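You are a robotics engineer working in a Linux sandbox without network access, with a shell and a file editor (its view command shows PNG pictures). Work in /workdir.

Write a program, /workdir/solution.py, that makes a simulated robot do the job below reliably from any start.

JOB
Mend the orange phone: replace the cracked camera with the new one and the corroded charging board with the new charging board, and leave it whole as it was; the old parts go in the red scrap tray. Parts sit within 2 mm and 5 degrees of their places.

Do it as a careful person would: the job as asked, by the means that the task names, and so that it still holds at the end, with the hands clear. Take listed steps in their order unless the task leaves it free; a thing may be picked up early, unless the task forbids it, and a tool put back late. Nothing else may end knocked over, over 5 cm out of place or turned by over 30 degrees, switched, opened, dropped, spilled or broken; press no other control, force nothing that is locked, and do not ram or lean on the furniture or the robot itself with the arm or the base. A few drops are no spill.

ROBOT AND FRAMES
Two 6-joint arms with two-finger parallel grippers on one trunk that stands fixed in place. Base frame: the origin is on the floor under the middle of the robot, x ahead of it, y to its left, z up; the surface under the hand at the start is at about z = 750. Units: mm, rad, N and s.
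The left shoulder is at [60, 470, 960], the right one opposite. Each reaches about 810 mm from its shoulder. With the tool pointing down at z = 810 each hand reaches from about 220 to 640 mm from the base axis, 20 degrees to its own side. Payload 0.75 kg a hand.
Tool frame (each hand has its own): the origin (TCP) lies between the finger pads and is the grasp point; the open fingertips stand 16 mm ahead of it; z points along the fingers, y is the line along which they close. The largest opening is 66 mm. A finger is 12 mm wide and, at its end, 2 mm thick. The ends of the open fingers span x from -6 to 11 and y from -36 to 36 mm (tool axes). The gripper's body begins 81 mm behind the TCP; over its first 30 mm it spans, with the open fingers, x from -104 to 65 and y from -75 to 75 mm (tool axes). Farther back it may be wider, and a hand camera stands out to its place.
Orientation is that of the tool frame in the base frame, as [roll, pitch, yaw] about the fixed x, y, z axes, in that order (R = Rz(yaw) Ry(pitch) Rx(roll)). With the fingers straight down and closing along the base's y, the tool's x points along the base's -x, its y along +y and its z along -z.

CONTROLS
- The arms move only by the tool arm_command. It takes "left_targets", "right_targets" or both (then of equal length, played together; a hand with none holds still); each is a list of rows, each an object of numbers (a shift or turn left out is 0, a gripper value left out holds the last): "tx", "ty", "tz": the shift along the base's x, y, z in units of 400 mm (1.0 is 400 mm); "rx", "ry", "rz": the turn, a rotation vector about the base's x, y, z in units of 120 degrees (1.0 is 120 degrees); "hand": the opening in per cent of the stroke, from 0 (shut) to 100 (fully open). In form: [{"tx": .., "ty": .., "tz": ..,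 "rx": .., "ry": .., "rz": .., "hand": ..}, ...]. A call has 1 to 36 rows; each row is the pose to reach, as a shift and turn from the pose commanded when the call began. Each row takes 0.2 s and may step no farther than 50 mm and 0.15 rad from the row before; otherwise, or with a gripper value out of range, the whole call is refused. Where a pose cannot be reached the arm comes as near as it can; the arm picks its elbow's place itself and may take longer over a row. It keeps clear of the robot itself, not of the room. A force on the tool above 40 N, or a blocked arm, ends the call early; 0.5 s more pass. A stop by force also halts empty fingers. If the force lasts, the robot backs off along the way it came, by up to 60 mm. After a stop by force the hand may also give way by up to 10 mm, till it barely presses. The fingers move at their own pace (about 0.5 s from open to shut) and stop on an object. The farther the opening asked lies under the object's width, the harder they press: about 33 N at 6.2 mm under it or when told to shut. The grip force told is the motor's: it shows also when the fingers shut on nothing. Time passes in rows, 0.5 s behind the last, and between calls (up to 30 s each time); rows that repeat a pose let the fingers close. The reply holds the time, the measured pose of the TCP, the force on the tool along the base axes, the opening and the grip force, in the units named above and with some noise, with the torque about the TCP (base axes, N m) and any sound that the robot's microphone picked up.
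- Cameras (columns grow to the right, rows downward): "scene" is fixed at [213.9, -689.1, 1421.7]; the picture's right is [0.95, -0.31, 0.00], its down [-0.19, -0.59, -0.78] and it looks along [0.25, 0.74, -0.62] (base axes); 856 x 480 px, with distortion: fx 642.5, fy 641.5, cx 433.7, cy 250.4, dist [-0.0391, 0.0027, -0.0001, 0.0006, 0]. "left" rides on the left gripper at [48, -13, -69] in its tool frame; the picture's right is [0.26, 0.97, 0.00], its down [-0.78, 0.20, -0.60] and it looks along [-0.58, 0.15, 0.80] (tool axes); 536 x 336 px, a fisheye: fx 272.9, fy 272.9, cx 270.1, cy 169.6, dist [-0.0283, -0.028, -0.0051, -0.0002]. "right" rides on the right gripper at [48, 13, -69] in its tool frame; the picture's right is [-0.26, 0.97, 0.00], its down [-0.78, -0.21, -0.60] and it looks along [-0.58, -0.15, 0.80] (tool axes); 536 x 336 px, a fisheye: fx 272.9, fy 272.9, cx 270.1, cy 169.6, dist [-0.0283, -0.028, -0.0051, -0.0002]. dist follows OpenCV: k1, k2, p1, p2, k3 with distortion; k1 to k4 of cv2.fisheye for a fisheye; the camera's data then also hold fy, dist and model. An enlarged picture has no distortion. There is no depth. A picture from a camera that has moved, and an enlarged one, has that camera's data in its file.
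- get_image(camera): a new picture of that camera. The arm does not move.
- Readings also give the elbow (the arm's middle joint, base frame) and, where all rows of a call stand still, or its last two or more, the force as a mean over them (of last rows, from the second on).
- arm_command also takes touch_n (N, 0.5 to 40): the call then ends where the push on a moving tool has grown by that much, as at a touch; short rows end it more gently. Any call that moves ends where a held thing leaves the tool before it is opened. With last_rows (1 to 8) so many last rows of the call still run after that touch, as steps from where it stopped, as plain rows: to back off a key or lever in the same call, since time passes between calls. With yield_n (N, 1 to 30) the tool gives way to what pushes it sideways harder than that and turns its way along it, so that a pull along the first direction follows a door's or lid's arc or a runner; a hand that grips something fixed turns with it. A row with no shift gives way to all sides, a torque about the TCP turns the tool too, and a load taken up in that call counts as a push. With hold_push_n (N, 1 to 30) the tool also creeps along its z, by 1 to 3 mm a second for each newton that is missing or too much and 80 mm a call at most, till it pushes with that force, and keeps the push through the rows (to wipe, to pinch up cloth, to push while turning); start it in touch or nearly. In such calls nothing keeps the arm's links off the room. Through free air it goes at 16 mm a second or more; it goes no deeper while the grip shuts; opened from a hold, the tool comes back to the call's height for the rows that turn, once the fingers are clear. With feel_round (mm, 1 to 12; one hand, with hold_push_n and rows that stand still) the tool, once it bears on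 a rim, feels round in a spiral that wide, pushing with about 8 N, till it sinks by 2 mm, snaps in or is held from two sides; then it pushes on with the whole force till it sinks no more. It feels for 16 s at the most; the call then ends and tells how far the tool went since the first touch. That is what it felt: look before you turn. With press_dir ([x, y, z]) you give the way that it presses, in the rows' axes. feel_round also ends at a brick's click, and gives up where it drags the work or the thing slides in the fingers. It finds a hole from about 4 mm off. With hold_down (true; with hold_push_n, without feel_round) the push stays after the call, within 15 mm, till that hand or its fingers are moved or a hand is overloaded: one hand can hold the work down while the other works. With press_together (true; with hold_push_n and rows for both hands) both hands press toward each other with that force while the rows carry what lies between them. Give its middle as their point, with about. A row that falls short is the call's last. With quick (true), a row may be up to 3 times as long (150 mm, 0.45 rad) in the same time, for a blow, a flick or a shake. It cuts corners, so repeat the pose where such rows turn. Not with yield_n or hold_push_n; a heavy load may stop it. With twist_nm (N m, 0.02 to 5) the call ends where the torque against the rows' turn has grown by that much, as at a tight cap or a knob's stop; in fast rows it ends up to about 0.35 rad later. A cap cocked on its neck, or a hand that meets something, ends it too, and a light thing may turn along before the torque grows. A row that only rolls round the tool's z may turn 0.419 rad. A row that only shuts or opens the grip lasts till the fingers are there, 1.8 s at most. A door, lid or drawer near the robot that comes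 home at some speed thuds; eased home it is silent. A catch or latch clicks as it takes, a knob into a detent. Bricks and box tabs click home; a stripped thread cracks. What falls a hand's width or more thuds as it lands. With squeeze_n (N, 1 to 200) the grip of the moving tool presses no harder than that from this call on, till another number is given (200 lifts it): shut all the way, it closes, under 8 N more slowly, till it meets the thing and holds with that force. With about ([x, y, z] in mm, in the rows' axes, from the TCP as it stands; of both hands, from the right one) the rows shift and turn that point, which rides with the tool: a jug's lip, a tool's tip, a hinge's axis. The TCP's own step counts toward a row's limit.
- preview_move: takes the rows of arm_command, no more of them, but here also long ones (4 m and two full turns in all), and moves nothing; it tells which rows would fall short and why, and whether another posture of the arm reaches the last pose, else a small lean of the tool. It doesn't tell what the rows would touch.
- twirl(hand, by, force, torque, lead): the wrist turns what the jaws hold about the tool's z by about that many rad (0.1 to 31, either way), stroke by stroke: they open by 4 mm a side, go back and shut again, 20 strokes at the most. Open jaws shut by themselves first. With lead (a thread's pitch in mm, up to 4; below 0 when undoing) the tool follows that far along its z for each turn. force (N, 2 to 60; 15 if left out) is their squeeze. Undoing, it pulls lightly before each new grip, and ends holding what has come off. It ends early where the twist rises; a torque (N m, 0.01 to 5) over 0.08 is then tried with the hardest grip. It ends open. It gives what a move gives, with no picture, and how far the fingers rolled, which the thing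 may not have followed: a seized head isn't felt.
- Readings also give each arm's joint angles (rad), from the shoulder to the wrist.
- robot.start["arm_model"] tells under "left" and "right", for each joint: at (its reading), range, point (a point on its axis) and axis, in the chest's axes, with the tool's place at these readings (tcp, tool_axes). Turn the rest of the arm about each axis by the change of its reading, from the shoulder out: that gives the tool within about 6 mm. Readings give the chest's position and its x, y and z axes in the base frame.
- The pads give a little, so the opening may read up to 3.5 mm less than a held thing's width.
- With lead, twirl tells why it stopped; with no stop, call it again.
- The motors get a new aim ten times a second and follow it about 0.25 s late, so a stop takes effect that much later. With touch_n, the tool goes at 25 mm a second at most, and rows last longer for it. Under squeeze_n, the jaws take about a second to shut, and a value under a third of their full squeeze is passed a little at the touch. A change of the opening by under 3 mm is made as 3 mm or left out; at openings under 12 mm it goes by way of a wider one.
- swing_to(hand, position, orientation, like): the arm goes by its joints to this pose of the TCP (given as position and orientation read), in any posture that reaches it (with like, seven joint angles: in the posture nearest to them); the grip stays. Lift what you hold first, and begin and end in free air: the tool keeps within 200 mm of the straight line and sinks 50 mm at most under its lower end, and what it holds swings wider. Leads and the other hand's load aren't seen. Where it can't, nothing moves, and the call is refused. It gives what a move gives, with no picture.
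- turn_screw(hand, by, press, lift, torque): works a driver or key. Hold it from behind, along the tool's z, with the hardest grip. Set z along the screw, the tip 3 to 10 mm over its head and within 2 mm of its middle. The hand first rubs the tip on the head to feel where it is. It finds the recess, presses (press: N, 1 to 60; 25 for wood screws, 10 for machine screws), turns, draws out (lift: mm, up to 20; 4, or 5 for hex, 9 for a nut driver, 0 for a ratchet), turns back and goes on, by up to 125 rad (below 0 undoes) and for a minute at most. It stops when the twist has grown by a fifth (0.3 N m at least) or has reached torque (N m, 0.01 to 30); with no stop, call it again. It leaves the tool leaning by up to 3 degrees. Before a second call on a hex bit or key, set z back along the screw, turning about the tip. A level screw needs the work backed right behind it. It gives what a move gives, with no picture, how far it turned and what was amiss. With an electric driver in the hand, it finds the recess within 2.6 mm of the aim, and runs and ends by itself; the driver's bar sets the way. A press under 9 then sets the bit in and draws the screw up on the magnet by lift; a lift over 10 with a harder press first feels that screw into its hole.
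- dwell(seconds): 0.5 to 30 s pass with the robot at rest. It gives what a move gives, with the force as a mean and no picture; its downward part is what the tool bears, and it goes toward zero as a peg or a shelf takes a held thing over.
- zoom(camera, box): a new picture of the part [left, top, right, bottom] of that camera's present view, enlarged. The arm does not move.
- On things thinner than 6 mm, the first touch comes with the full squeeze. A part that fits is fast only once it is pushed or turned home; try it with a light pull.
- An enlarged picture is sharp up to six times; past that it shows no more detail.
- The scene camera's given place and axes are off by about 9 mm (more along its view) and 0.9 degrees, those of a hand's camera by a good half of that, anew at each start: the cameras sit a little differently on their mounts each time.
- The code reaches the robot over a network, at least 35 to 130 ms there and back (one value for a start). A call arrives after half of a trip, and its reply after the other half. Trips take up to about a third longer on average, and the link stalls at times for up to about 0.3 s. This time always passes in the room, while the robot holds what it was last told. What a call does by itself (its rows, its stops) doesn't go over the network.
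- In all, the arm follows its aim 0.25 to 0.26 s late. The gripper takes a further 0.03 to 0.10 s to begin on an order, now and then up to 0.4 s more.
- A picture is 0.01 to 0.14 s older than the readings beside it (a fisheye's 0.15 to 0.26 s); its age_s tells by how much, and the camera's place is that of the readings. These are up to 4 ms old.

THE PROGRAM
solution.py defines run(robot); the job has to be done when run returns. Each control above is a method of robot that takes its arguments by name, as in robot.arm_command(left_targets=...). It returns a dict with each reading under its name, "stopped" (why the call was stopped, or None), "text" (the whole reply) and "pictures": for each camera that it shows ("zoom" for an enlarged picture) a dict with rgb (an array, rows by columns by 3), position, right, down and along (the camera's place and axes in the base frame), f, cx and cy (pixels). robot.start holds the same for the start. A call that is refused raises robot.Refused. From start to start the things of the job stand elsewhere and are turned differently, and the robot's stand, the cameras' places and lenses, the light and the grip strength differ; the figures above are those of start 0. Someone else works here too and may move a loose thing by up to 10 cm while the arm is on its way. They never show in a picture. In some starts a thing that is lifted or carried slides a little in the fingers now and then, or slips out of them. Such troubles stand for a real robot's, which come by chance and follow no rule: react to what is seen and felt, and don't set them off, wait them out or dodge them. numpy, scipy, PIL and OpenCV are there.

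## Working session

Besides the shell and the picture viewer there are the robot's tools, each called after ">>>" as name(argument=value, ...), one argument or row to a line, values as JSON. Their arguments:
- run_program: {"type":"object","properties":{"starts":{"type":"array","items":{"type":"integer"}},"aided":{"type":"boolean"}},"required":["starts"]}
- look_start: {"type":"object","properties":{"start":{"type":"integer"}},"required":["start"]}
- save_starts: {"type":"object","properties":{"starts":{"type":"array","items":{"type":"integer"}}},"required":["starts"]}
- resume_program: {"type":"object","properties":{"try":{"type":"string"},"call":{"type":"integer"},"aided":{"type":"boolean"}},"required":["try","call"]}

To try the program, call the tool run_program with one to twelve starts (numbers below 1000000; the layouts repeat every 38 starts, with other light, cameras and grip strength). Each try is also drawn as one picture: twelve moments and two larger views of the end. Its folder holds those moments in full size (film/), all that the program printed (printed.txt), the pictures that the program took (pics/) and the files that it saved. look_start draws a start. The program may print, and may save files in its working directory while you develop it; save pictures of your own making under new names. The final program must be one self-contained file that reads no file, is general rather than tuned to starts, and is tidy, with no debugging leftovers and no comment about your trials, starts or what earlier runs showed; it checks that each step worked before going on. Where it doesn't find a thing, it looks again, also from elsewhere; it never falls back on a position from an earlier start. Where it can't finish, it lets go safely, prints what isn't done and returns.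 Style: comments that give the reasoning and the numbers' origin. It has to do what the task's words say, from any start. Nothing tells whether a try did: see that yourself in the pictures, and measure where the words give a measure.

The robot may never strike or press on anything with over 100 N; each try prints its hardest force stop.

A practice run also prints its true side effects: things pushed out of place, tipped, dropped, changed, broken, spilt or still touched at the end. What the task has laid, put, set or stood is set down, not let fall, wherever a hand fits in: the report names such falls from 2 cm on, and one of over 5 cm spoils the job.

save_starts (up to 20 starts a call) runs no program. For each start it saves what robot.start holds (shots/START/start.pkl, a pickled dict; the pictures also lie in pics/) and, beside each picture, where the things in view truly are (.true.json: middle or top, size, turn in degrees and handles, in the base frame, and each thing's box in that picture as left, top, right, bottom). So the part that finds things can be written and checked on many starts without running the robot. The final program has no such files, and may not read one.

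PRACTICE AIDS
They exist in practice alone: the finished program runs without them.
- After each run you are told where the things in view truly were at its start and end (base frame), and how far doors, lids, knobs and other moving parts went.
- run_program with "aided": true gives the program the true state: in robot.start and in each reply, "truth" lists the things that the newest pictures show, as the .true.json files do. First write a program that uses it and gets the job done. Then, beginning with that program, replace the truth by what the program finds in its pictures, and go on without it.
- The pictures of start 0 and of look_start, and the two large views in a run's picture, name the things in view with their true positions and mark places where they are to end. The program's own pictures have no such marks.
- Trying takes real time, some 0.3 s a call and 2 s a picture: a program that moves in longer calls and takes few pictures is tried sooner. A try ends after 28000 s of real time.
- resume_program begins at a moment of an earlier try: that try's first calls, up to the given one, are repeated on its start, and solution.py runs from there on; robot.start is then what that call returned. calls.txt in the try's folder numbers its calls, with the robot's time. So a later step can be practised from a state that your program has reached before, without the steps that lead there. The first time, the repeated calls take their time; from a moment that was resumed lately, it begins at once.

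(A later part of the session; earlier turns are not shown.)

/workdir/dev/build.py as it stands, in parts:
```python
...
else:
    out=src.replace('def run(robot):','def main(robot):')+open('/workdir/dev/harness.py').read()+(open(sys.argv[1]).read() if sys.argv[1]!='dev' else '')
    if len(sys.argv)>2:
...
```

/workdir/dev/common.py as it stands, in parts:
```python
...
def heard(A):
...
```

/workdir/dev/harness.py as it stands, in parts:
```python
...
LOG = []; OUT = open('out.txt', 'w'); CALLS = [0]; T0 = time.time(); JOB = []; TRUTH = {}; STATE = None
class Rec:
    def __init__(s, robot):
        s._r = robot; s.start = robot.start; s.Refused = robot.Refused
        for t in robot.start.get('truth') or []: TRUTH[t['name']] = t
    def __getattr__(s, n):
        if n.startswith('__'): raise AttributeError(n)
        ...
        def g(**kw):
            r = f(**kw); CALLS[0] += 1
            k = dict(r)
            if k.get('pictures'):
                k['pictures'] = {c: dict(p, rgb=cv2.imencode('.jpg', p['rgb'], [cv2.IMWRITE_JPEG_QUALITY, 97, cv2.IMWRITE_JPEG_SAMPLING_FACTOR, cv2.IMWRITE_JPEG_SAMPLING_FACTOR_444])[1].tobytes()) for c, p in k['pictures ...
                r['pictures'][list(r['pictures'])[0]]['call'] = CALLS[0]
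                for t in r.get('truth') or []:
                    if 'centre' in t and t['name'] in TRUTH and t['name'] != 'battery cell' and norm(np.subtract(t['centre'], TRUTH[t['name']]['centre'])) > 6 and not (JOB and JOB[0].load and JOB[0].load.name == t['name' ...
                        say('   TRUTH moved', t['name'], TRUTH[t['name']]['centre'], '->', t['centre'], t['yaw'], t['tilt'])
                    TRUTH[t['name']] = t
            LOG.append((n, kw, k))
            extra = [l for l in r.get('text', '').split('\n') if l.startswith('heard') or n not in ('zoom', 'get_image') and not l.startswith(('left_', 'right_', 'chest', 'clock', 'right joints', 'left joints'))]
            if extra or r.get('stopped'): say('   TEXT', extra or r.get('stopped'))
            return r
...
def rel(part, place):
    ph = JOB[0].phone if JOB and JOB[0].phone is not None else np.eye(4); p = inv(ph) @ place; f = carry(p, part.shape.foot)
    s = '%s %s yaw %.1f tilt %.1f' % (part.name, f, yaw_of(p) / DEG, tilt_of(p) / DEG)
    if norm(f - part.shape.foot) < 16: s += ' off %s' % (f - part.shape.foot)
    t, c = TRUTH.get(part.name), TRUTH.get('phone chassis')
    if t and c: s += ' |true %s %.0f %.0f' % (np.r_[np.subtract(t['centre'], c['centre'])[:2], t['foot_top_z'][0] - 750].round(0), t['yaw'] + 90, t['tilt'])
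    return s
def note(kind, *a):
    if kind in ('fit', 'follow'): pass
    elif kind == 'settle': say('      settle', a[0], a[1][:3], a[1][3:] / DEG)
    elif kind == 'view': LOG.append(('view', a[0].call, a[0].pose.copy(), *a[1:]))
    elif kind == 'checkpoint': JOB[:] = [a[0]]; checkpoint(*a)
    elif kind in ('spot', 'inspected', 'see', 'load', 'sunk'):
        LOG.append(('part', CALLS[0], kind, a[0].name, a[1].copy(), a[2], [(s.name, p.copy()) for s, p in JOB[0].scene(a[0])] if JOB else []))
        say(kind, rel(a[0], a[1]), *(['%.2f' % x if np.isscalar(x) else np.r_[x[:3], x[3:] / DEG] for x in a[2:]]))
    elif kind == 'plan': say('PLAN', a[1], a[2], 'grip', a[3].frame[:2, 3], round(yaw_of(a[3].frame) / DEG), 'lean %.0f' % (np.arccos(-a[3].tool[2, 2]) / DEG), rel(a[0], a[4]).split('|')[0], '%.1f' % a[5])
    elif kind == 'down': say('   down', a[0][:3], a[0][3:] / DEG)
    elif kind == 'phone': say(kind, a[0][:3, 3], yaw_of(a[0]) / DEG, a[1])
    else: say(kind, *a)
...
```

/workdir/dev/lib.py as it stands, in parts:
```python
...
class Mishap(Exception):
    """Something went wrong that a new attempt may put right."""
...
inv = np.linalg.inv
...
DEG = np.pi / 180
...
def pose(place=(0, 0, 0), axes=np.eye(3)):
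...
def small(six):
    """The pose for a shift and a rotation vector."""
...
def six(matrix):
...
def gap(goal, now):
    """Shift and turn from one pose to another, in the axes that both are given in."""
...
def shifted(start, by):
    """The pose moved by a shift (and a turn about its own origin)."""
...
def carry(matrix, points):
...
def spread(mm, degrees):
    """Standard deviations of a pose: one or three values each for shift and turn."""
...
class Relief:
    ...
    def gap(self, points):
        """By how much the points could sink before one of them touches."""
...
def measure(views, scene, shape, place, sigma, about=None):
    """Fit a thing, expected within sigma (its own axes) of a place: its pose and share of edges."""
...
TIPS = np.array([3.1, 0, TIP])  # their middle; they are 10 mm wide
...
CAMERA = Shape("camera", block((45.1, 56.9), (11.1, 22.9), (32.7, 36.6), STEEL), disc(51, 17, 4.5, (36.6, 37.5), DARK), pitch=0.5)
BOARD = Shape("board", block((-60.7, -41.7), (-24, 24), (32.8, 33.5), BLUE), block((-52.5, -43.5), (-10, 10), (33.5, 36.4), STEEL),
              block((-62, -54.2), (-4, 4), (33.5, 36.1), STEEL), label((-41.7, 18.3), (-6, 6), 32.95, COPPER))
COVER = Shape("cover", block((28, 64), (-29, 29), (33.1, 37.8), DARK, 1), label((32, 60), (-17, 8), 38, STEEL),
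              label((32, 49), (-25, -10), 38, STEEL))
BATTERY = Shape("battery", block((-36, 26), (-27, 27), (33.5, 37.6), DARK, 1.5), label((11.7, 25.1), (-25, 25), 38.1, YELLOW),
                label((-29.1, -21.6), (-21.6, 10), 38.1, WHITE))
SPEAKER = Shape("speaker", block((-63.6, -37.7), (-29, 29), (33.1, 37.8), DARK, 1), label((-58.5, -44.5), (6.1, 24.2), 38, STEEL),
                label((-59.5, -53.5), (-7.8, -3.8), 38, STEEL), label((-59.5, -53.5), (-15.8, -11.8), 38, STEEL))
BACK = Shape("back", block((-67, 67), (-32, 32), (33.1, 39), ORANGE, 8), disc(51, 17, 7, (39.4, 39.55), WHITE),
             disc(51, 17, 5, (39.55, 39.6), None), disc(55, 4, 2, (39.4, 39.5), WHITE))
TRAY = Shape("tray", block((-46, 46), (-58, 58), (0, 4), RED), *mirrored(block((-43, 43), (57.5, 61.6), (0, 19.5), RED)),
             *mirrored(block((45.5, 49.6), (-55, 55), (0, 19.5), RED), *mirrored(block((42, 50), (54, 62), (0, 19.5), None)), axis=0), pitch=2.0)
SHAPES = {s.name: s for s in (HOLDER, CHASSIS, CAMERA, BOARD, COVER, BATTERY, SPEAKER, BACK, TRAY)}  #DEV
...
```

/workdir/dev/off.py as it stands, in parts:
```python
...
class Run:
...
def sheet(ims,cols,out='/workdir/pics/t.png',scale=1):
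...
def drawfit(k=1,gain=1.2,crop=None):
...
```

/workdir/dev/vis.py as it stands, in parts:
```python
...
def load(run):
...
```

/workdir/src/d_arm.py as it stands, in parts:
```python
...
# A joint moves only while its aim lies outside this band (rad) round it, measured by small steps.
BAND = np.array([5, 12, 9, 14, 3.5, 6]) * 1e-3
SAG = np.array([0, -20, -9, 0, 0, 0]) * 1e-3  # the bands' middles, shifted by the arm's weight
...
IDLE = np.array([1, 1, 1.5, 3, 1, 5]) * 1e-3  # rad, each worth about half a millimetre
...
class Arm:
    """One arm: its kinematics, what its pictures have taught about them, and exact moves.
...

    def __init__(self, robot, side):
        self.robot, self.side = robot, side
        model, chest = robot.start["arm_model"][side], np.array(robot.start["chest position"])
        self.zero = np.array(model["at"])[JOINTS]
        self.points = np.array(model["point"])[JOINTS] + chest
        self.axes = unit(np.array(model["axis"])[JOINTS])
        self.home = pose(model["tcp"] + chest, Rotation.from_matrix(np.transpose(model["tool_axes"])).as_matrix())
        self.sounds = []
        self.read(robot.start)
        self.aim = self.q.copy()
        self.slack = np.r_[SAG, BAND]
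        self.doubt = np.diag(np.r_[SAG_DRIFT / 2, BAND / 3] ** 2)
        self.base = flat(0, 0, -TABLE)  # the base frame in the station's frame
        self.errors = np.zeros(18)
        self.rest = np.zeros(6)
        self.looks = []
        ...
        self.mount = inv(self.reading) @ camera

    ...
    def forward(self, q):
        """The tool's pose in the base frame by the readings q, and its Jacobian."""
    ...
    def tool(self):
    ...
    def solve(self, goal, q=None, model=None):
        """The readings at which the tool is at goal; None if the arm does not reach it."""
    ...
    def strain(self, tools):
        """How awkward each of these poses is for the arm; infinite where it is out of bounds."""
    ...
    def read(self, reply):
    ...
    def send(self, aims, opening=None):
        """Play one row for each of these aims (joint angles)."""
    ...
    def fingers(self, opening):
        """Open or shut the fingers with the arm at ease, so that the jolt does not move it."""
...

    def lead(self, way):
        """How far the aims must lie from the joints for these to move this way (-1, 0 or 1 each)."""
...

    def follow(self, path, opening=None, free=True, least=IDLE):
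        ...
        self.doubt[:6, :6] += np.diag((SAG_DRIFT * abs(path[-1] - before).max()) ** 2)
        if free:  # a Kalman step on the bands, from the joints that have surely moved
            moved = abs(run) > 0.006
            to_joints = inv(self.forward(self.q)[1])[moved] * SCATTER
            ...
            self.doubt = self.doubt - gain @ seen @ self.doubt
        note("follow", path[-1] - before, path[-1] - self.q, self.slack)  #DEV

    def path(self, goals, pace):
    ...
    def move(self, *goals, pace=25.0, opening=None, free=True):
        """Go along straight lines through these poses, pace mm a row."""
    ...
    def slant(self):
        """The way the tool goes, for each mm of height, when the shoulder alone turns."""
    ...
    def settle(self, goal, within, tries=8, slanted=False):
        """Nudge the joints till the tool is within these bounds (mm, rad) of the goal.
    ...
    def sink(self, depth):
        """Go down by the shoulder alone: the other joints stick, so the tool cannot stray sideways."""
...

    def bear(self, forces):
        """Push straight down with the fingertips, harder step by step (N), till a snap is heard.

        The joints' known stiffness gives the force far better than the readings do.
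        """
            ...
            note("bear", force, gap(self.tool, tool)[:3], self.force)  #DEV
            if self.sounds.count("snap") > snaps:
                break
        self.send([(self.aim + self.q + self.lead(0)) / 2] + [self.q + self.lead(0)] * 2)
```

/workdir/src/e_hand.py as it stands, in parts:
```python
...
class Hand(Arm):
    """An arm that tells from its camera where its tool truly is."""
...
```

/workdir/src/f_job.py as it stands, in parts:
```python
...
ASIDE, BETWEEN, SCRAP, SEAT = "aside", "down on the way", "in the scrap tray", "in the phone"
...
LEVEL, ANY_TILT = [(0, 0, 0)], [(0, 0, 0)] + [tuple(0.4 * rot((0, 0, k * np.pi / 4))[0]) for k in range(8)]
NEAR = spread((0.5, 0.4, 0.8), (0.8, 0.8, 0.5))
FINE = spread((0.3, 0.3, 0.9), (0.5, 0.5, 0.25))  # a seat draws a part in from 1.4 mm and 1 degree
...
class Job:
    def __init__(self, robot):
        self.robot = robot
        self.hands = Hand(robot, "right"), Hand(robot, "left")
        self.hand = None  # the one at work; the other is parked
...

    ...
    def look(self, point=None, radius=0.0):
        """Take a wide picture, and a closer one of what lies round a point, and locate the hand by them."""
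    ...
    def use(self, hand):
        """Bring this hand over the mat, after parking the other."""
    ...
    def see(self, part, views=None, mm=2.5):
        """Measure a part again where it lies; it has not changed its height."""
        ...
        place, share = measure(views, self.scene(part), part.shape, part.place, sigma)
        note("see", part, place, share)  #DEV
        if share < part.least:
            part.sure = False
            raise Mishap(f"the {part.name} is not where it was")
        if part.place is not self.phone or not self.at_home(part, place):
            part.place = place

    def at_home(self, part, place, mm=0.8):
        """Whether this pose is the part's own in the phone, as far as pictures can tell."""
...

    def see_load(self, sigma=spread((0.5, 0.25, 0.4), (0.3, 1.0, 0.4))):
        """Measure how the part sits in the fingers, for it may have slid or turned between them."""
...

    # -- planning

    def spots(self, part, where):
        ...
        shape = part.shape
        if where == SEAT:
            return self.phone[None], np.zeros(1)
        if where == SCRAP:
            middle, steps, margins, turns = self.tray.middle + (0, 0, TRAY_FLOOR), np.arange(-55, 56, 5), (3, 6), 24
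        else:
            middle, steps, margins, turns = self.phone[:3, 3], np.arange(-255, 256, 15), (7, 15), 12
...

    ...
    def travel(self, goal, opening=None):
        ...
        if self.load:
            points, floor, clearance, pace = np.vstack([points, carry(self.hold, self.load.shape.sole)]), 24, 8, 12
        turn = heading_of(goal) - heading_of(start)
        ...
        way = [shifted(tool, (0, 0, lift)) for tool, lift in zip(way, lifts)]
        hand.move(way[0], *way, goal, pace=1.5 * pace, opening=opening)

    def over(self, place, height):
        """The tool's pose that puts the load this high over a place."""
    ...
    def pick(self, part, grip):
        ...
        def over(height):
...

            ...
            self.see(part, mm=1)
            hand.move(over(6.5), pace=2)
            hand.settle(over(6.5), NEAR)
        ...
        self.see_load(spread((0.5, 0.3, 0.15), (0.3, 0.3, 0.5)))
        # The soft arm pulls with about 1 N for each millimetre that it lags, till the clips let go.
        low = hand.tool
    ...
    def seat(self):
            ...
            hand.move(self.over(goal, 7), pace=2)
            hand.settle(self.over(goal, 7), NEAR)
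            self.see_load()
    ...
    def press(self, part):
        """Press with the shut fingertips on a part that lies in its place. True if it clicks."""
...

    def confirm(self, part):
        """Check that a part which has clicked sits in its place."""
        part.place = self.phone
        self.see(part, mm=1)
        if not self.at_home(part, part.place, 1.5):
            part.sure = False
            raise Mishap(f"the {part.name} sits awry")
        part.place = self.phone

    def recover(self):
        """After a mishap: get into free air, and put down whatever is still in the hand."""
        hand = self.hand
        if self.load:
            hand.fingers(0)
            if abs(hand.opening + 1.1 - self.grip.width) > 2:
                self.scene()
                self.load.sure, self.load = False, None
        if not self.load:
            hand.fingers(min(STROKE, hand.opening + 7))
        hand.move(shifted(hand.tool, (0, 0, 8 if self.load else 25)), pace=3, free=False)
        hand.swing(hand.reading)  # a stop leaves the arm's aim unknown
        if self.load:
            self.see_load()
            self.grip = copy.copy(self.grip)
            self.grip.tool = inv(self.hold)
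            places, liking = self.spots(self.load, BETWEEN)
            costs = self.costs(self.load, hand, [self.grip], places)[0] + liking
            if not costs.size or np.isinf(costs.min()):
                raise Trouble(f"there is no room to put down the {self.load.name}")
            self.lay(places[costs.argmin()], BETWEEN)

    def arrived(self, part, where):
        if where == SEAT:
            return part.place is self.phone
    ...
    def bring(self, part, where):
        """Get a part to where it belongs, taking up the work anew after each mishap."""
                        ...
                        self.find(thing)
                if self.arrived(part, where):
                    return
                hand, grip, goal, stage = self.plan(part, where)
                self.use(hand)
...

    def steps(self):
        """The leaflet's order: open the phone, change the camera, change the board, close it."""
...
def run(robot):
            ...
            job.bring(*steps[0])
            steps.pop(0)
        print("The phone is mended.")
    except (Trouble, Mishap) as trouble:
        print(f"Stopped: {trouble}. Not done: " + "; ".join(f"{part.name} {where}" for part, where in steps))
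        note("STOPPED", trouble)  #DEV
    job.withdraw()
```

```bash
cd /workdir; cat > dev/sag.py <<'E'
import sys; sys.path.insert(0,'/workdir/dev')
from off import *
class Rb: pass
def rows(name,side='right'):
    n=int(name.split('start')[1])%38; r=Rb(); r.start=pickle.load(open(f'/workdir/shots/{n if n<20 else 0}/start.pkl','rb')); A=Arm(r,side)
    L=pickle.load(open(f'/workdir/runs/{name}/log.pkl','rb')); out=[]; cmd=None
    for e in L:
        if e[0]=='swing_to' and e[1]['hand']==side:
            cmd=pose(e[1]['position'],Rotation.from_euler('xyz',e[1]['orientation']).as_matrix()); A.read(e[2])
        elif e[0]=='arm_command' and side+'_targets' in e[1] and cmd is not None:
            if e[2]['stopped'] or len(e[1])>1: cmd=None; continue
            T=[shifted(cmd,np.array([t.get(k,0) for k in('tx','ty','tz','rx','ry','rz')])*spread(400,120)) for t in e[1][side+'_targets']]
            q0=A.q.copy(); A.read(e[2]); aims=[]; q=q0
            for t in T: q=A.solve(t,q,A.forward); aims.append(q)
            cmd=T[-1]
            if any(a is None for a in aims): continue
            out.append((q0,A.q.copy(),np.array(aims),A.reading.copy(),A.forward(A.q)[1],np.array(e[2][side+'_elbow'])))
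    return out,A
if __name__=='__main__':
  for name in sys.argv[1:]:
    D,A=rows(name); print(name,len(D))
    for j in range(6):
        X=[];Y=[]
        for q0,q,aims,T,J,el in D:
            d=np.diff(aims[:,j]); s=np.sign(q[j]-q0[j])
            if abs(q[j]-q0[j])>0.012 and (d*s>-2e-4)[-8:].all() and T[2,3]>812 or abs(q[j]-q0[j])>0.012 and (d*s>-2e-4)[-8:].all() and aims[-1,1]<aims[0,1]-.01:
                X.append([1,s,J[2,j]/100 if j in(1,2) else 0, s*(abs(J[2,1])-500)/100]); Y.append((aims[-1,j]-q[j])*1e3)
        X=np.array(X);Y=np.array(Y)
        if len(Y)<6: continue
        w=np.ones(len(Y))
        for _ in range(5):
            c=np.linalg.solve(X.T@(X*w[:,None])+1e-6*np.eye(4),X.T@(w*Y)); r=Y-X@c; w=1/(1+(r/2)**2)
        print('  joint',j,len(Y),c,'rms %.2f med %.2f'%(r.std(),np.median(abs(r))),'arm range',X[:,2].min().round(1),X[:,2].max().round(1))
E
python3 dev/sag.py 016_start4 013_start0 013_start11 013_start12 011_start12 010_start11 2>&1 | cut -c1-120
```

```text
016_start4 341
  joint 0 27 [ 0.46  4.87  0.   -0.83] rms 1.49 med 0.57 arm range 0.0 0.0
  joint 1 51 [ 0.63 13.18  4.21  2.49] rms 2.65 med 1.86 arm range -6.2 -3.1
  joint 2 38 [3.76 8.07 4.42 0.83] rms 5.53 med 2.37 arm range -3.3 -1.7
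  joint 3 18 [-0.89  1.27  0.    0.17] rms 2.00 med 1.15 arm range 0.0 0.0
  joint 4 62 [-2.24  2.34  0.    0.52] rms 3.90 med 2.93 arm range 0.0 0.0
  joint 5 29 [ 1.22  5.14  0.   -0.05] rms 2.95 med 1.44 arm range 0.0 0.0
013_start0 311
  joint 1 12 [-322.44   34.08  -55.42  -52.97] rms 1.10 med 0.67 arm range -5.4 -4.9
  joint 2 20 [ 0.56  4.5   2.42 -3.77] rms 4.17 med 2.06 arm range -2.8 -2.7
  joint 3 16 [ 0.89 -0.77  0.   11.15] rms 1.92 med 1.15 arm range 0.0 0.0
  joint 4 22 [-1.55 -0.58  0.    5.22] rms 4.20 med 2.67 arm range 0.0 0.0
  joint 5 10 [0.05 6.33 0.   1.46] rms 2.05 med 1.27 arm range 0.0 0.0
013_start11 315
  joint 0 6 [-0.55  3.89  0.    3.42] rms 1.43 med 0.42 arm range 0.0 0.0
  joint 1 24 [-13.44  14.18   1.81  -1.3 ] rms 2.89 med 1.32 arm range -5.6 -4.4
  joint 2 17 [-9.77  5.09 -0.68 -1.41] rms 6.01 med 4.04 arm range -3.0 -2.3
  joint 4 30 [-0.71  1.7   0.    1.91] rms 3.73 med 2.54 arm range 0.0 0.0
  joint 5 9 [-0.28  2.8   0.    5.86] rms 3.36 med 0.55 arm range 0.0 0.0
013_start12 280
  joint 0 10 [-0.84  4.29  0.    2.91] rms 2.09 med 0.54 arm range 0.0 0.0
  joint 1 27 [-43.73  10.94  -3.82   8.34] rms 2.04 med 1.70 arm range -5.7 -4.0
  joint 2 23 [-6.61  6.71  0.71  2.79] rms 5.81 med 3.02 arm range -3.0 -2.1
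  joint 3 10 [0.26 3.52 0.   2.53] rms 2.04 med 1.48 arm range 0.0 0.0
  joint 4 34 [ 0.64 -0.    0.    1.63] rms 3.39 med 1.79 arm range 0.0 0.0
  joint 5 10 [-0.75  4.78  0.    1.34] rms 3.01 med 1.21 arm range 0.0 0.0
011_start12 473
  joint 0 17 [ 1.01  4.72  0.   -0.47] rms 1.20 med 0.66 arm range 0.0 0.0
  joint 1 38 [-32.41  15.46  -1.76  -1.55] rms 6.66 med 2.39 arm range -6.3 -4.0
  joint 2 48 [-0.37  8.85  4.61  2.15] rms 7.11 med 4.69 arm range -3.3 -2.1
  joint 3 28 [0.18 1.46 0.   0.93] rms 3.87 med 2.89 arm range 0.0 0.0
  joint 4 45 [-1.09  1.72  0.   -0.65] rms 5.53 med 3.19 arm range 0.0 0.0
  joint 5 30 [0.14 4.08 0.   2.44] rms 3.37 med 1.54 arm range 0.0 0.0
010_start11 96
  joint 0 31 [-0.09  3.9   0.    1.33] rms 1.66 med 1.04 arm range 0.0 0.0
  joint 1 43 [ 5.76 12.57  5.41 -0.37] rms 2.72 med 1.56 arm range -5.6 -3.5
  joint 2 43 [4.54 8.31 5.33 0.57] rms 5.01 med 2.99 arm range -2.9 -1.9
  joint 3 16 [2.36 2.06 0.   0.76] rms 2.49 med 1.61 arm range 0.0 0.0
  joint 4 46 [ 1.01  1.84  0.   -0.28] rms 4.15 med 3.15 arm range 0.0 0.0
  joint 5 32 [-0.76  4.08  0.   -0.84] rms 3.78 med 2.64 arm range 0.0 0.0
```

```bash
cd /workdir; cat >> dev/off.py <<'E'
SH={'phone back':BACK,'battery':BATTERY,'speaker housing':SPEAKER,'mainboard cover':COVER,'cracked camera':CAMERA,'new camera':CAMERA,'corroded charging board':BOARD,'new charging board':BOARD,'scrap tray':TRAY}
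def refit(R,call,sigma=None,nv=2,kind=None):
    c,k,name,place,share,scene=[p for p in R.parts if p[0]==call and (kind is None or p[1]==kind)][0]
    V=[R.views[n] for n in sorted(R.views) if n<=call][-nv:]
    q,s=measure(V,[(lib.SHAPES[n],p) for n,p in scene],SH[name],place,spread(.02,.02) if sigma is None else sigma)
    return q,s,V
E
python3 - <<'E'
import sys; sys.path.insert(0,'/workdir/dev')
from off import *
R=Run('016_start4'); ims=[]
for c in (259,301,310,240):
    q,s,V=refit(R,c); print(c,s); ims.append(drawfit(1,1.0)[1])
sheet(ims,2)
E
```

```text
259 0.5005753739930955
301 0.4403567447045708
310 0.39544962080173346
240 0.9611111111111111
```

View /workdir/pics/t.png

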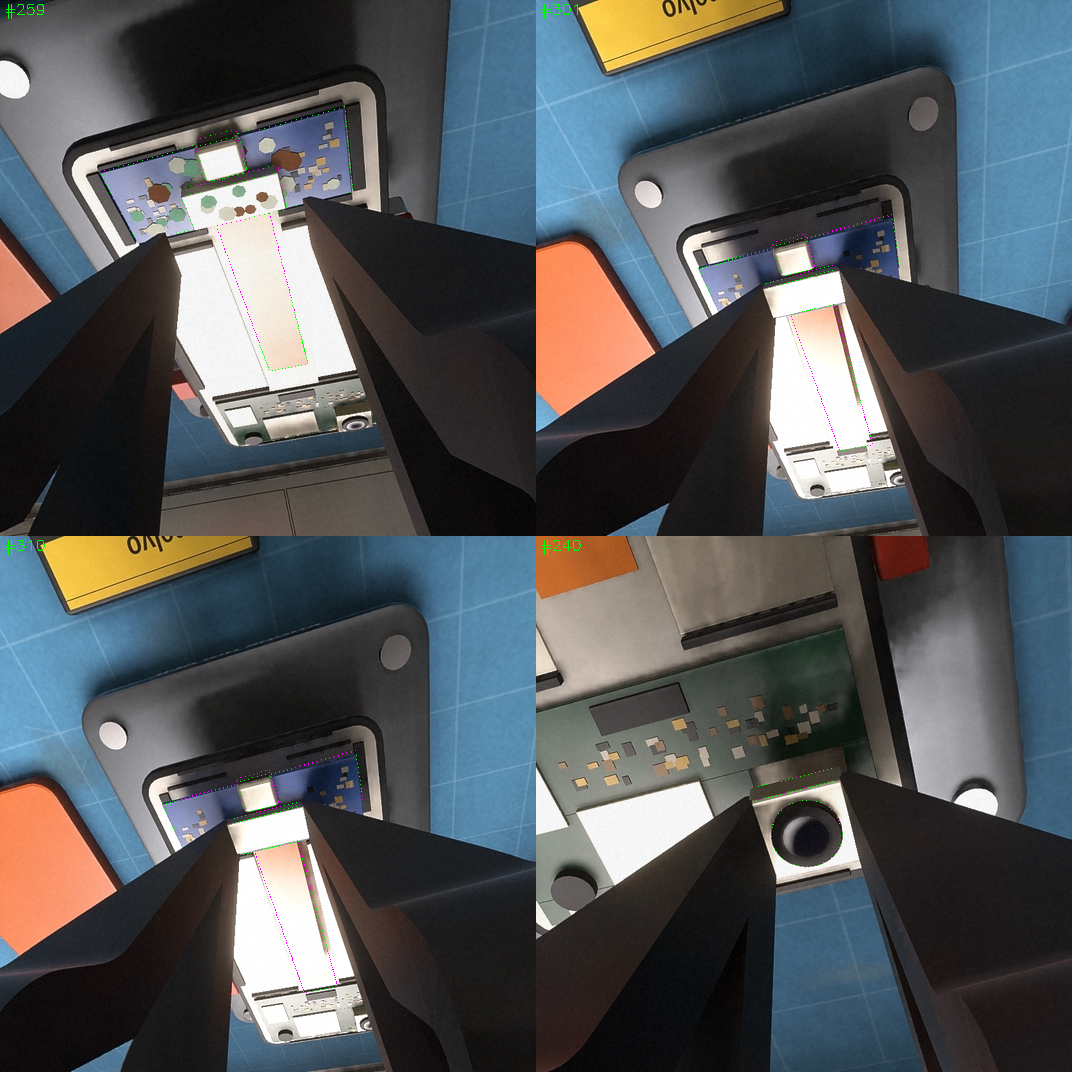

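```bash
cd /workdir; cat > dev/ed.py <<'E'
def sub(f,a,b):
    f='/workdir/'+f; s=open(f).read(); assert s.count(a)==1,(f,s.count(a),a); open(f,'w').write(s.replace(a,b,1))
def between(f,a,b,new):
    f='/workdir/'+f; s=open(f).read(); assert s.count(a)==1,(f,s.count(a),a); i=s.index(a); j=s.index(b,i) if b else len(s); open(f,'w').write(s[:i]+new+s[j:])
E
python3 - <<'E'
import sys; sys.path.insert(0,'dev')
from ed import *
f='src/d_arm.py'
between(f,'BAND = np','IDLE = ','''BAND = np.array([5, 12.5, 7.5, 3, 2.5, 5.5]) * 1e-3
# The arm's weight shifts the bands' middles, by so much for each mm that the tool stands out from the joint.
SAG = np.array([0, 40, 30, 0, 0, 0]) * 1e-6
SAG_DRIFT = np.array([2, 10, 10, 8, 8, 2]) * 1e-3  # what that misses, for each rad of posture
''')
sub(f,'''        self.slack = np.r_[SAG, BAND]
        self.doubt = np.diag(np.r_[SAG_DRIFT / 2, BAND / 3] ** 2)''','''        self.slack = np.r_[np.zeros(6), BAND]  # the bands' middles and half widths, learned on the way
        self.doubt = np.diag(np.r_[SAG_DRIFT / 2, BAND / 4 + 1e-3] ** 2)''')
sub(f,'''    def __init__(self, robot, side):
        self.robot, self.side = robot, side''','''    def __init__(self, robot, side, sounds):
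        self.robot, self.side, self.sounds = robot, side, sounds''')
sub(f,'''        self.sounds = []
''','')
between(f,'    def lead(self, way):','        if free:','''    def lead(self, way, q=None):
        """How far the aims must lie from the joints for these to move this way (-1, 0 or 1 each)."""
        return SAG * self.forward(self.q if q is None else q)[1][2] + self.slack[:6] + way * self.slack[6:]

    def follow(self, path, opening=None, free=True, least=IDLE):
        """Go along these readings, with each joint's aim leading it by its friction band.

        A joint that has less than the least to go is left where it sticks, or keeps its lead.
        """
        last = ([self.q] + path)[-2]
        path = np.array([self.q, *path[:-1], *(path[-1] + share * (last - path[-1]) for share in (0.35, 0.12, 0))])  # ease in
        way, turned, aims = np.zeros(6), path[0], []
        for k in range(1, len(path)):
            ahead = path[k:] - path[k - 1]
            beyond = abs(ahead) > least
            onward = np.where(beyond.any(0), np.sign(ahead[beyond.argmax(0), range(6)]), way)
            way, turned = onward, np.where(onward == way, turned, path[k - 1])
            if not aims:
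                aims.append(path[0] + self.lead(way))  # take up the slack first, so that the path is straight
            aims.append(path[k] + self.lead(way, path[k]))
        self.send(aims + [aims[-1]], opening)
        self.doubt[:6, :6] += np.diag((SAG_DRIFT * abs(path[-1] - path[0]).max()) ** 2)
''')
sub(f,'moved = abs(run) > 0.006','moved = abs(path[-1] - turned) > 0.006')
sub(f,'note("follow", path[-1] - before, path[-1] - self.q, self.slack)','note("follow", self.side, path[0], path[-1], self.q, way, turned, free, len(path), self.slack, self.forward(self.q)[1][2])')
sub(f,'''    def bear(self, forces):''','''    def level(self, z):
        """Bring the tool to this height by the shoulder; where that sticks, it is led on by more."""
        more = 0.0
        for _ in range(4):
            high = self.tool[2, 3] - z
            if abs(high) < 0.35:
                break
            self.sink(high + more)
            left = self.tool[2, 3] - z
            more = 0.6 * left + more if left / high > 0.5 else 0.0

    def bear(self, forces):''')
sub(f,'''till a snap is heard.

''','''till a snap is heard.

''')
sub(f,'''            if self.sounds.count("snap") > snaps:
                break
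''','''            if self.sounds.count("snap") > snaps:
                return
''')
f='src/e_hand.py'
sub(f,'''    def __init__(self, robot, side):
        super().__init__(robot, side)''','''    def __init__(self, robot, side, sounds):
        super().__init__(robot, side, sounds)''')
f='src/f_job.py'
sub(f,'''        self.hands = Hand(robot, "right"), Hand(robot, "left")''','''        self.sounds = []  # a part "snap"s as it clicks in and "pop"s as it comes out
        self.unexplained = 0  # pops that no pressing has undone
        self.hands = Hand(robot, "right", self.sounds), Hand(robot, "left", self.sounds)''')
sub(f,'''NEAR = spread((0.5, 0.4, 0.8), (0.8, 0.8, 0.5))''','''NEAR = spread((0.8, 0.6, 1.5), (0.8, 0.8, 0.5))''')
between(f,'''        note("see", part''','    def at_home','''        note("see", part, place, share)  #DEV
        if share >= part.least and not (part.place is self.phone and self.at_home(part, place)):
            part.place = place
        elif share < part.least and part.place is not self.phone:  # in the phone, glare on its steel can hide a part
            part.sure = False
            raise Mishap(f"the {part.name} is not where it was")

''')
between(f,'    def see_load','    # -- planning','''    def see_load(self, sigma=spread((0.4, 0.05, 0.25), (0.2, 0.3, 0.05))):
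        """Measure how the part sits in the fingers, for it may have slid or turned between them.

        Their faces keep it centred and square, so it is free only in their plane.
        """
        part, hand, frame = self.load, self.hand, self.grip.frame
        if abs(hand.opening + 1.1 - self.grip.width) > 2:  # the pads give by 1.1 mm
            raise Mishap(f"the fingers have lost the {part.name}")
        views = self.look(carry(hand.tool, TIPS), part.shape.radius)
        scene = self.scene(part)
        place, share = measure(views, scene, part.shape, part.place, sigma, frame)
        if share < 0.85:
            slid = measure(views, scene, part.shape, part.place, spread((3, 0.05, 1.5), (1, 7, 0.05)), frame)
            if slid[1] > share + 0.12:
                place, share = slid
        note("load", part, place, share, six(inv(part.place @ frame) @ place @ frame))  #DEV
        if share > 0.5:
            self.hold = inv(hand.tool) @ place
        return views

''')
sub(f,'''        hand.move(way[0], *way, goal, pace=1.5 * pace, opening=opening)
''','''        hand.move(way[0], *way, pace=1.5 * pace, opening=opening)
        if lifts[-1] > 2:
            hand.move(goal, pace=10)
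''')
sub(f,'24, 8, 12','24, 9, 12')
between(f,'''            hand.move(over(6.5), pace=2)''','''        # The soft arm pulls''','''            poised = shifted(over(4.5), 2 * hand.slant())
            hand.move(poised, pace=2)
            hand.settle(poised, NEAR * (0.7 if grip.opening - grip.width < 5 else 1.2), 5)
            hand.move(shifted(over(0), 2 * hand.slant()), pace=2, free=False)
            hand.level(over(0)[2, 3])
            note("down", gap(hand.tool, over(0)))  #DEV
            if gap(hand.tool, over(0))[2] < 0.9:  # else a fingertip has landed on the part
                break
        else:
            part.sure = False
            raise Mishap(f"the fingers do not get round the {part.name}")
        hand.fingers(0)
        # The fingers have centred the part between them and turned it square.
        miss = six(inv(hand.tool @ inv(grip.tool) @ grip.frame) @ part.place @ grip.frame) * (1, 0, 1, 1, 1, 0)
        note("gripped", hand.opening, miss[:3], miss[3:] / DEG)  #DEV
        if abs(hand.opening + 1.1 - grip.width) > 2:
            part.sure = False
            raise Mishap(f"the fingers have missed the {part.name}")
        self.load, self.grip, self.hold = part, grip, inv(grip.tool) @ grip.frame @ small(miss) @ inv(grip.frame)
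        self.see_load(spread((0.6, 0.1, 0.15), (0.2, 0.2, 0.1)))
''')
sub(f,'''            hand.settle(self.over(goal, 7), NEAR)''','''            hand.settle(self.over(goal, 7), NEAR, 5)''')
between(f,'    def confirm(self, part):','    def recover','''    def confirm(self, part):
        """Check that a part which has clicked sits in its place."""
        part.place = self.phone
        self.see(part, mm=1)
        if not self.at_home(part, part.place, 1.6):
            part.sure = False
            raise Mishap(f"the {part.name} sits awry")
        part.place = self.phone

    def loose(self):
        """How many parts lie in the phone unclipped: each of the six that is out accounts for one pop."""
        out = 6 - sum(part.place is self.phone for part in self.parts)
        return self.sounds.count("pop") - self.sounds.count("snap") - out - self.unexplained

    def secure(self):
        """Press home what has popped out unasked, the last put in first. Pressing a lid presses what is under it."""
        under = {self.back: self.parts[1:], self.cover: [self.new_camera], self.speaker: [self.new_board]}
        hidden = []
        for part in (self.back, self.battery, self.speaker, self.cover, self.new_board, self.old_board, self.new_camera):
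            if part.place is self.phone and part not in hidden:
                hidden += under.get(part, [])
                if self.loose() > 0:
                    note("securing", part.name)  #DEV
                    self.use(min(self.hands, key=lambda hand: min(hand.strain(self.phone @ grip.tool) for grip in part.grips)))
                    if not self.press(part):
                        self.see(part)
                        if part.place is not self.phone:
                            part.sure = False
                            self.bring(part, SEAT)
        if self.back.place is not self.phone or self.loose() < 0:
            self.unexplained += self.loose()

''')
sub(f,'''                if self.arrived(part, where):
                    return
''','''                if where == SEAT:
                    self.secure()
                if self.arrived(part, where):
                    return
''')
sub(f,'''            steps.pop(0)
''','''            steps.pop(0)
        if job.loose() > 0:
            job.bring(job.back, ASIDE)
            job.bring(job.back, SEAT)
''')
f='dev/harness.py'
sub(f,"if kind in ('fit', 'follow'): pass","if kind == 'fit': pass\n    elif kind == 'follow': LOG.append(('follow', CALLS[0], a))")
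sub(f,"t, c = TRUTH.get(part.name)","t, c = TRUTH.get(part.name.replace('battery', 'slim battery'))")
sub(f,"not (JOB and JOB[0].load and JOB[0].load.name == t['name'])","not (JOB and JOB[0].load and JOB[0].load.name in t['name']) and TRUTH[t['name']].get('free', 1)")
sub(f,"                    TRUTH[t['name']] = t\n","                    TRUTH[t['name']] = dict(t, free=not (JOB and JOB[0].load and JOB[0].load.name in t['name']))\n")
E
sed -i 's/A=Arm(r,side)/A=Arm(r,side,[])/' dev/sag.py
python3 dev/build.py dev; python3 /tmp/t3.py | head -3
```

```text
(450, -94)
  phone back               aside              right yaw    0 lean  0 [   0. -105.    0.] 0 1.2s
  battery                  aside              right yaw    0 lean  0 [-120. -105.    0.] 0 0.9s
```

>>> run_program(
  starts=[0,3,11,12,1,7],
  aided=true,
)

```text
start 0: the program ran to its end; ended at 277 s after 171 calls; force stops 0; side effects: none; picture: runs/017_start0/film.png
truly, at the start (base frame, mm): phone chassis middle [450.0, -94.0, 782.0], turned -90.0 degrees; new camera middle [401.0, 51.0, 764.0], turned -90.0 degrees; new charging board middle [339.0, 51.0, 763.0], turned -90.0 degrees; phone back middle [450.0, -94.0, 786.0], turned -90.0 degrees; red scrap tray top [520.0, 51.0, 754.0], turned -90.0 degrees; scrap tray middle [520.0, 51.0, 760.0], turned -90.0 degrees; cleaning caddy middle [450.0, 247.0, 761.0], turned -90.0 degrees; battery cell middle [325.0, -355.0, 763.0], turned -90.0 degrees; battery cell middle [325.0, -389.0, 763.0], turned -90.0 degrees; battery cell middle [325.0, -423.0, 763.0], turned -90.0 degrees; leaflet middle [707.0, -112.0, 883.0], turned -86.0 degrees; contact plate middle [440.0, -400.0, 762.0], turned -90.0 degrees; battery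 cell middle [325.0, -457.0, 763.0], turned -90.0 degrees
truly, at the end (base frame, mm): phone chassis middle [450.0, -94.0, 782.0], turned -90.0 degrees; new camera middle [401.0, 51.0, 764.0], turned -90.0 degrees; new charging board middle [339.0, 51.0, 763.0], turned -90.0 degrees; mainboard cover middle [328.0, -125.0, 753.0], turned -90.0 degrees; speaker housing middle [360.0, -259.0, 753.0], turned 0.0 degrees; slim battery middle [329.0, -200.0, 752.0], turned -90.0 degrees; phone back middle [449.0, -199.0, 753.0], turned -90.0 degrees; cracked camera middle [501.0, -77.0, 786.0], turned -90.0 degrees; corroded charging board middle [428.0, -94.0, 785.0], turned -90.0 degrees; red scrap tray top [520.0, 51.0, 754.0], turned -90.0 degrees; battery cell middle [325.0, -355.0, 763.0], turned -90.0 degrees; battery cell middle [325.0, -389.0, 763.0], turned -90.0 degrees; battery cell middle [325.0, -423.0, 763.0], turned -90.0 degrees; battery cell middle [325.0, -457.0, 763.0], turned -90.0 degrees; contact plate middle [440.0, -400.0, 762.0], turned -90.0 degrees; cleaning caddy middle [450.0, 247.0, 761.0], turned -90.0 degrees
Stopped: there is no way to get hold of the cracked camera and put it in the scrap tray. Not done: cracked camera in the scrap tray; new camera in the phone; corroded charging board in the scrap tray; new charging board in the phone; mainboard cover in the phone; speaker housing in the phone; battery in the phone; phone back in the phone

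start 3: the program ran to its end; ended at 359 s after 221 calls; force stops 0; side effects: none; picture: runs/017_start3/film.png
truly, at the start (base frame, mm): phone chassis middle [500.0, -94.0, 782.0], turned -90.0 degrees; new camera middle [451.0, 51.0, 764.0], turned -90.0 degrees; new charging board middle [389.0, 51.0, 763.0], turned -90.0 degrees; phone back middle [500.0, -94.0, 786.0], turned -90.0 degrees; red scrap tray top [590.0, 43.0, 754.0], turned -172.0 degrees; cleaning caddy middle [500.0, 247.0, 761.0], turned -90.0 degrees; scrap tray middle [590.0, 43.0, 760.0], turned -172.0 degrees; battery cell middle [375.0, -355.0, 763.0], turned -90.0 degrees; battery cell middle [375.0, -389.0, 763.0], turned -90.0 degrees; battery cell middle [375.0, -423.0, 763.0], turned -90.0 degrees; contact plate middle [490.0, -400.0, 762.0], turned -90.0 degrees; battery cell middle [375.0, -457.0, 763.0], turned -90.0 degrees; battery cell middle [375.0, -491.0, 763.0], turned -90.0 degrees
truly, at the end (base frame, mm): phone chassis middle [500.0, -94.0, 782.0], turned -90.0 degrees; new camera middle [451.0, 51.0, 764.0], turned -90.0 degrees; new charging board middle [389.0, 51.0, 763.0], turned -90.0 degrees; mainboard cover middle [532.0, -259.0, 753.0], turned 0.0 degrees; speaker housing middle [379.0, -124.0, 753.0], turned -90.0 degrees; slim battery middle [379.0, -200.0, 752.0], turned -90.0 degrees; phone back middle [500.0, -200.0, 753.0], turned -90.0 degrees; cracked camera middle [438.0, -5.0, 753.0], turned -90.0 degrees; corroded charging board middle [478.0, -94.0, 785.0], turned -90.0 degrees; red scrap tray top [590.0, 43.0, 754.0], turned -172.0 degrees; scrap tray middle [590.0, 43.0, 760.0], turned -172.0 degrees; cleaning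 caddy middle [500.0, 247.0, 761.0], turned -90.0 degrees; battery cell middle [375.0, -355.0, 763.0], turned -90.0 degrees; battery cell middle [375.0, -389.0, 763.0], turned -90.0 degrees; battery cell middle [375.0, -423.0, 763.0], turned -90.0 degrees; battery cell middle [375.0, -457.0, 763.0], turned -90.0 degrees
EXC Refused('it found no way there; nothing moved')

start 11: the program ran to its end; ended at 802 s after 528 calls; force stops 0; side effects: none; picture: runs/017_start11/film.png
truly, at the start (base frame, mm): phone chassis middle [450.0, -144.0, 782.0], turned -90.0 degrees; new camera middle [401.0, 1.0, 764.0], turned -90.0 degrees; new charging board middle [338.0, 0.0, 763.0], turned -87.0 degrees; phone back middle [450.0, -144.0, 786.0], turned -90.0 degrees; cracked camera middle [501.0, -127.0, 786.0], turned -90.0 degrees; red scrap tray top [520.0, 1.0, 754.0], turned -90.0 degrees; contact plate middle [440.0, -450.0, 762.0], turned -90.0 degrees; battery cell middle [325.0, -405.0, 763.0], turned -90.0 degrees; battery cell middle [325.0, -439.0, 763.0], turned -90.0 degrees; cell spacer middle [545.0, -450.0, 760.0], turned -90.0 degrees; battery cell middle [325.0, -473.0, 763.0], turned -90.0 degrees; battery cell middle [325.0, -507.0, 763.0], turned -90.0 degrees; battery cell middle [325.0, -541.0, 763.0], turned -90.0 degrees; cleaning caddy middle [450.0, 197.0, 761.0], turned -90.0 degrees; scrap tray middle [520.0, 1.0, 760.0], turned -90.0 degrees; battery cell middle [325.0, -575.0, 763.0], turned -90.0 degrees
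truly, at the end (base frame, mm): phone chassis middle [450.0, -144.0, 782.0], turned -90.0 degrees; new camera middle [501.0, -127.0, 786.0], turned -90.0 degrees; new charging board middle [428.0, -144.0, 785.0], turned -90.0 degrees; mainboard cover middle [496.0, -144.0, 786.0], turned -90.0 degrees; phone back middle [450.0, -144.0, 786.0], turned -90.0 degrees; cracked camera middle [485.0, -19.0, 757.0], turned -60.0 degrees; corroded charging board middle [536.0, 6.0, 756.0], turned -45.0 degrees; red scrap tray top [520.0, 1.0, 754.0], turned -90.0 degrees; battery cell middle [325.0, -405.0, 763.0], turned -90.0 degrees; battery cell middle [325.0, -439.0, 763.0], turned -90.0 degrees; battery cell middle [325.0, -473.0, 763.0], turned -90.0 degrees; cleaning caddy middle [450.0, 197.0, 761.0], turned -90.0 degrees; contact plate middle [440.0, -450.0, 762.0], turned -90.0 degrees; battery cell middle [325.0, -507.0, 763.0], turned -90.0 degrees; polishing cloth middle [437.0, 489.0, 769.0], its own corners [[398.0, 489.0, 751.0], [456.0, 413.0, 751.0], [380.0, 514.0, 776.0], [455.0, 609.0, 751.0]], 23% lying open; battery cell middle [325.0, -541.0, 763.0], turned -90.0 degrees
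The phone is mended.

start 12: the program ran to its end; ended at 791 s after 539 calls; force stops 0; side effects: none; picture: runs/017_start12/film.png
truly, at the start (base frame, mm): phone chassis middle [500.0, -144.0, 782.0], turned -90.0 degrees; new camera middle [451.0, 1.0, 764.0], turned -90.0 degrees; new charging board middle [389.0, 1.0, 763.0], turned -90.0 degrees; phone back middle [500.0, -144.0, 786.0], turned -90.0 degrees; cracked camera middle [551.0, -127.0, 786.0], turned -90.0 degrees; red scrap tray top [570.0, 1.0, 754.0], turned -90.0 degrees; battery cell middle [375.0, -405.0, 763.0], turned -90.0 degrees; battery cell middle [375.0, -439.0, 763.0], turned -90.0 degrees; cleaning caddy middle [500.0, 197.0, 761.0], turned -90.0 degrees; battery cell middle [375.0, -473.0, 763.0], turned -90.0 degrees; scrap tray middle [570.0, 1.0, 760.0], turned -90.0 degrees; contact plate middle [490.0, -450.0, 762.0], turned -90.0 degrees; battery cell middle [375.0, -507.0, 763.0], turned -90.0 degrees; battery cell middle [375.0, -541.0, 763.0], turned -90.0 degrees; battery cell middle [375.0, -575.0, 763.0], turned -90.0 degrees; cell spacer middle [595.0, -450.0, 760.0], turned -90.0 degrees
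truly, at the end (base frame, mm): phone chassis middle [500.0, -144.0, 782.0], turned -90.0 degrees; new camera middle [551.0, -127.0, 786.0], turned -90.0 degrees; new charging board middle [478.0, -144.0, 785.0], turned -90.0 degrees; mainboard cover middle [546.0, -144.0, 786.0], turned -90.0 degrees; phone back middle [500.0, -144.0, 786.0], turned -90.0 degrees; cracked camera middle [537.0, -19.0, 757.0], turned -45.0 degrees; corroded charging board middle [562.0, -3.0, 756.0], turned -135.0 degrees; red scrap tray top [570.0, 1.0, 754.0], turned -90.0 degrees; battery cell middle [375.0, -405.0, 763.0], turned -90.0 degrees; battery cell middle [375.0, -439.0, 763.0], turned -90.0 degrees; battery cell middle [375.0, -473.0, 763.0], turned -90.0 degrees; battery cell middle [375.0, -507.0, 763.0], turned -90.0 degrees; contact plate middle [490.0, -450.0, 762.0], turned -90.0 degrees; cleaning caddy middle [500.0, 197.0, 761.0], turned -90.0 degrees; battery cell middle [375.0, -541.0, 763.0], turned -90.0 degrees; polishing cloth middle [487.0, 489.0, 769.0], its own corners [[448.0, 489.0, 751.0], [506.0, 413.0, 751.0], [430.0, 514.0, 776.0], [505.0, 609.0, 751.0]], 23% lying open
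Trying again: stopped in row 7 (left hand): the held thing left the tool; the commanded pose is now the measured one
The phone is mended.

start 1: the program ran to its end; ended at 390 s after 253 calls; force stops 0; side effects: ph frame is still touched; ph camera is still touched; picture: runs/017_start1/film.png
truly, at the start (base frame, mm): phone chassis middle [500.0, -144.0, 782.0], turned -90.0 degrees; new camera middle [451.0, 1.0, 764.0], turned -90.0 degrees; new charging board middle [389.0, 1.0, 763.0], turned -90.0 degrees; phone back middle [500.0, -144.0, 786.0], turned -90.0 degrees; red scrap tray top [565.0, -16.0, 754.0], turned 78.0 degrees; cleaning caddy middle [500.0, 197.0, 761.0], turned -90.0 degrees; scrap tray middle [565.0, -16.0, 760.0], turned 78.0 degrees; battery cell middle [375.0, -405.0, 763.0], turned -90.0 degrees; battery cell middle [375.0, -439.0, 763.0], turned -90.0 degrees; battery cell middle [375.0, -473.0, 763.0], turned -90.0 degrees
truly, at the end (base frame, mm): phone chassis middle [500.0, -144.0, 782.0], turned -90.0 degrees; new camera middle [551.0, -127.0, 787.0], turned -91.0 degrees; new charging board middle [389.0, 1.0, 763.0], turned -90.0 degrees; mainboard cover middle [378.0, -115.0, 753.0], turned -90.0 degrees; speaker housing middle [394.0, -278.0, 753.0], turned -90.0 degrees; slim battery middle [364.0, -204.0, 752.0], turned -60.0 degrees; phone back middle [500.0, -249.0, 753.0], turned -90.0 degrees; cracked camera middle [532.0, -30.0, 757.0], turned -45.0 degrees; corroded charging board middle [478.0, -144.0, 785.0], turned -90.0 degrees; red scrap tray top [565.0, -16.0, 754.0], turned 78.0 degrees; scrap tray middle [565.0, -16.0, 760.0], turned 78.0 degrees; leaflet middle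 [829.0, -141.0, 883.0], turned -81.0 degrees; cell spacer middle [595.0, -450.0, 760.0], turned -90.0 degrees; battery cell middle [375.0, -405.0, 763.0], turned -90.0 degrees; contact plate middle [490.0, -450.0, 762.0], turned -90.0 degrees; cleaning caddy middle [500.0, 197.0, 761.0], turned -90.0 degrees
EXC Refused('row 1 steps farther than a row can; nothing moved')

start 7: the program ran to its end; ended at 277 s after 167 calls; force stops 0; side effects: none; picture: runs/017_start7/film.png
truly, at the start (base frame, mm): phone chassis middle [450.0, -94.0, 782.0], turned -90.0 degrees; new camera middle [401.0, 51.0, 764.0], turned -90.0 degrees; new charging board middle [339.0, 51.0, 763.0], turned -90.0 degrees; phone back middle [450.0, -94.0, 786.0], turned -90.0 degrees; red scrap tray top [490.0, 45.0, 754.0], turned 161.0 degrees; battery cell middle [325.0, -355.0, 763.0], turned -90.0 degrees; scrap tray middle [490.0, 45.0, 760.0], turned 161.0 degrees; battery cell middle [325.0, -389.0, 763.0], turned -90.0 degrees; contact plate middle [440.0, -400.0, 762.0], turned -90.0 degrees; battery cell middle [325.0, -423.0, 763.0], turned -90.0 degrees; cleaning caddy middle [450.0, 247.0, 761.0], turned -90.0 degrees; battery cell middle [325.0, -457.0, 763.0], turned -90.0 degrees; cell spacer middle [545.0, -400.0, 760.0], turned -90.0 degrees; battery cell middle [325.0, -491.0, 763.0], turned -90.0 degrees; battery cell middle [325.0, -525.0, 763.0], turned -90.0 degrees
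truly, at the end (base frame, mm): phone chassis middle [450.0, -94.0, 782.0], turned -90.0 degrees; new camera middle [401.0, 51.0, 764.0], turned -90.0 degrees; new charging board middle [339.0, 51.0, 763.0], turned -90.0 degrees; mainboard cover middle [495.0, -275.0, 753.0], turned -60.0 degrees; speaker housing middle [329.0, -139.0, 753.0], turned -60.0 degrees; slim battery middle [329.0, -214.0, 752.0], turned -90.0 degrees; phone back middle [450.0, -199.0, 753.0], turned -90.0 degrees; cracked camera middle [501.0, -77.0, 786.0], turned -90.0 degrees; corroded charging board middle [428.0, -94.0, 785.0], turned -90.0 degrees; red scrap tray top [490.0, 45.0, 754.0], turned 161.0 degrees; battery cell middle [325.0, -355.0, 763.0], turned -90.0 degrees; battery cell middle [325.0, -389.0, 763.0], turned -90.0 degrees; battery cell middle [325.0, -423.0, 763.0], turned -90.0 degrees; battery cell middle [325.0, -457.0, 763.0], turned -90.0 degrees; contact plate middle [440.0, -400.0, 762.0], turned -90.0 degrees; cleaning caddy middle [450.0, 247.0, 761.0], turned -90.0 degrees
Stopped: there is no way to get hold of the cracked camera and put it in the scrap tray. Not done: cracked camera in the scrap tray; new camera in the phone; corroded charging board in the scrap tray; new charging board in the phone; mainboard cover in the phone; speaker housing in the phone; battery in the phone; phone back in the phone
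```

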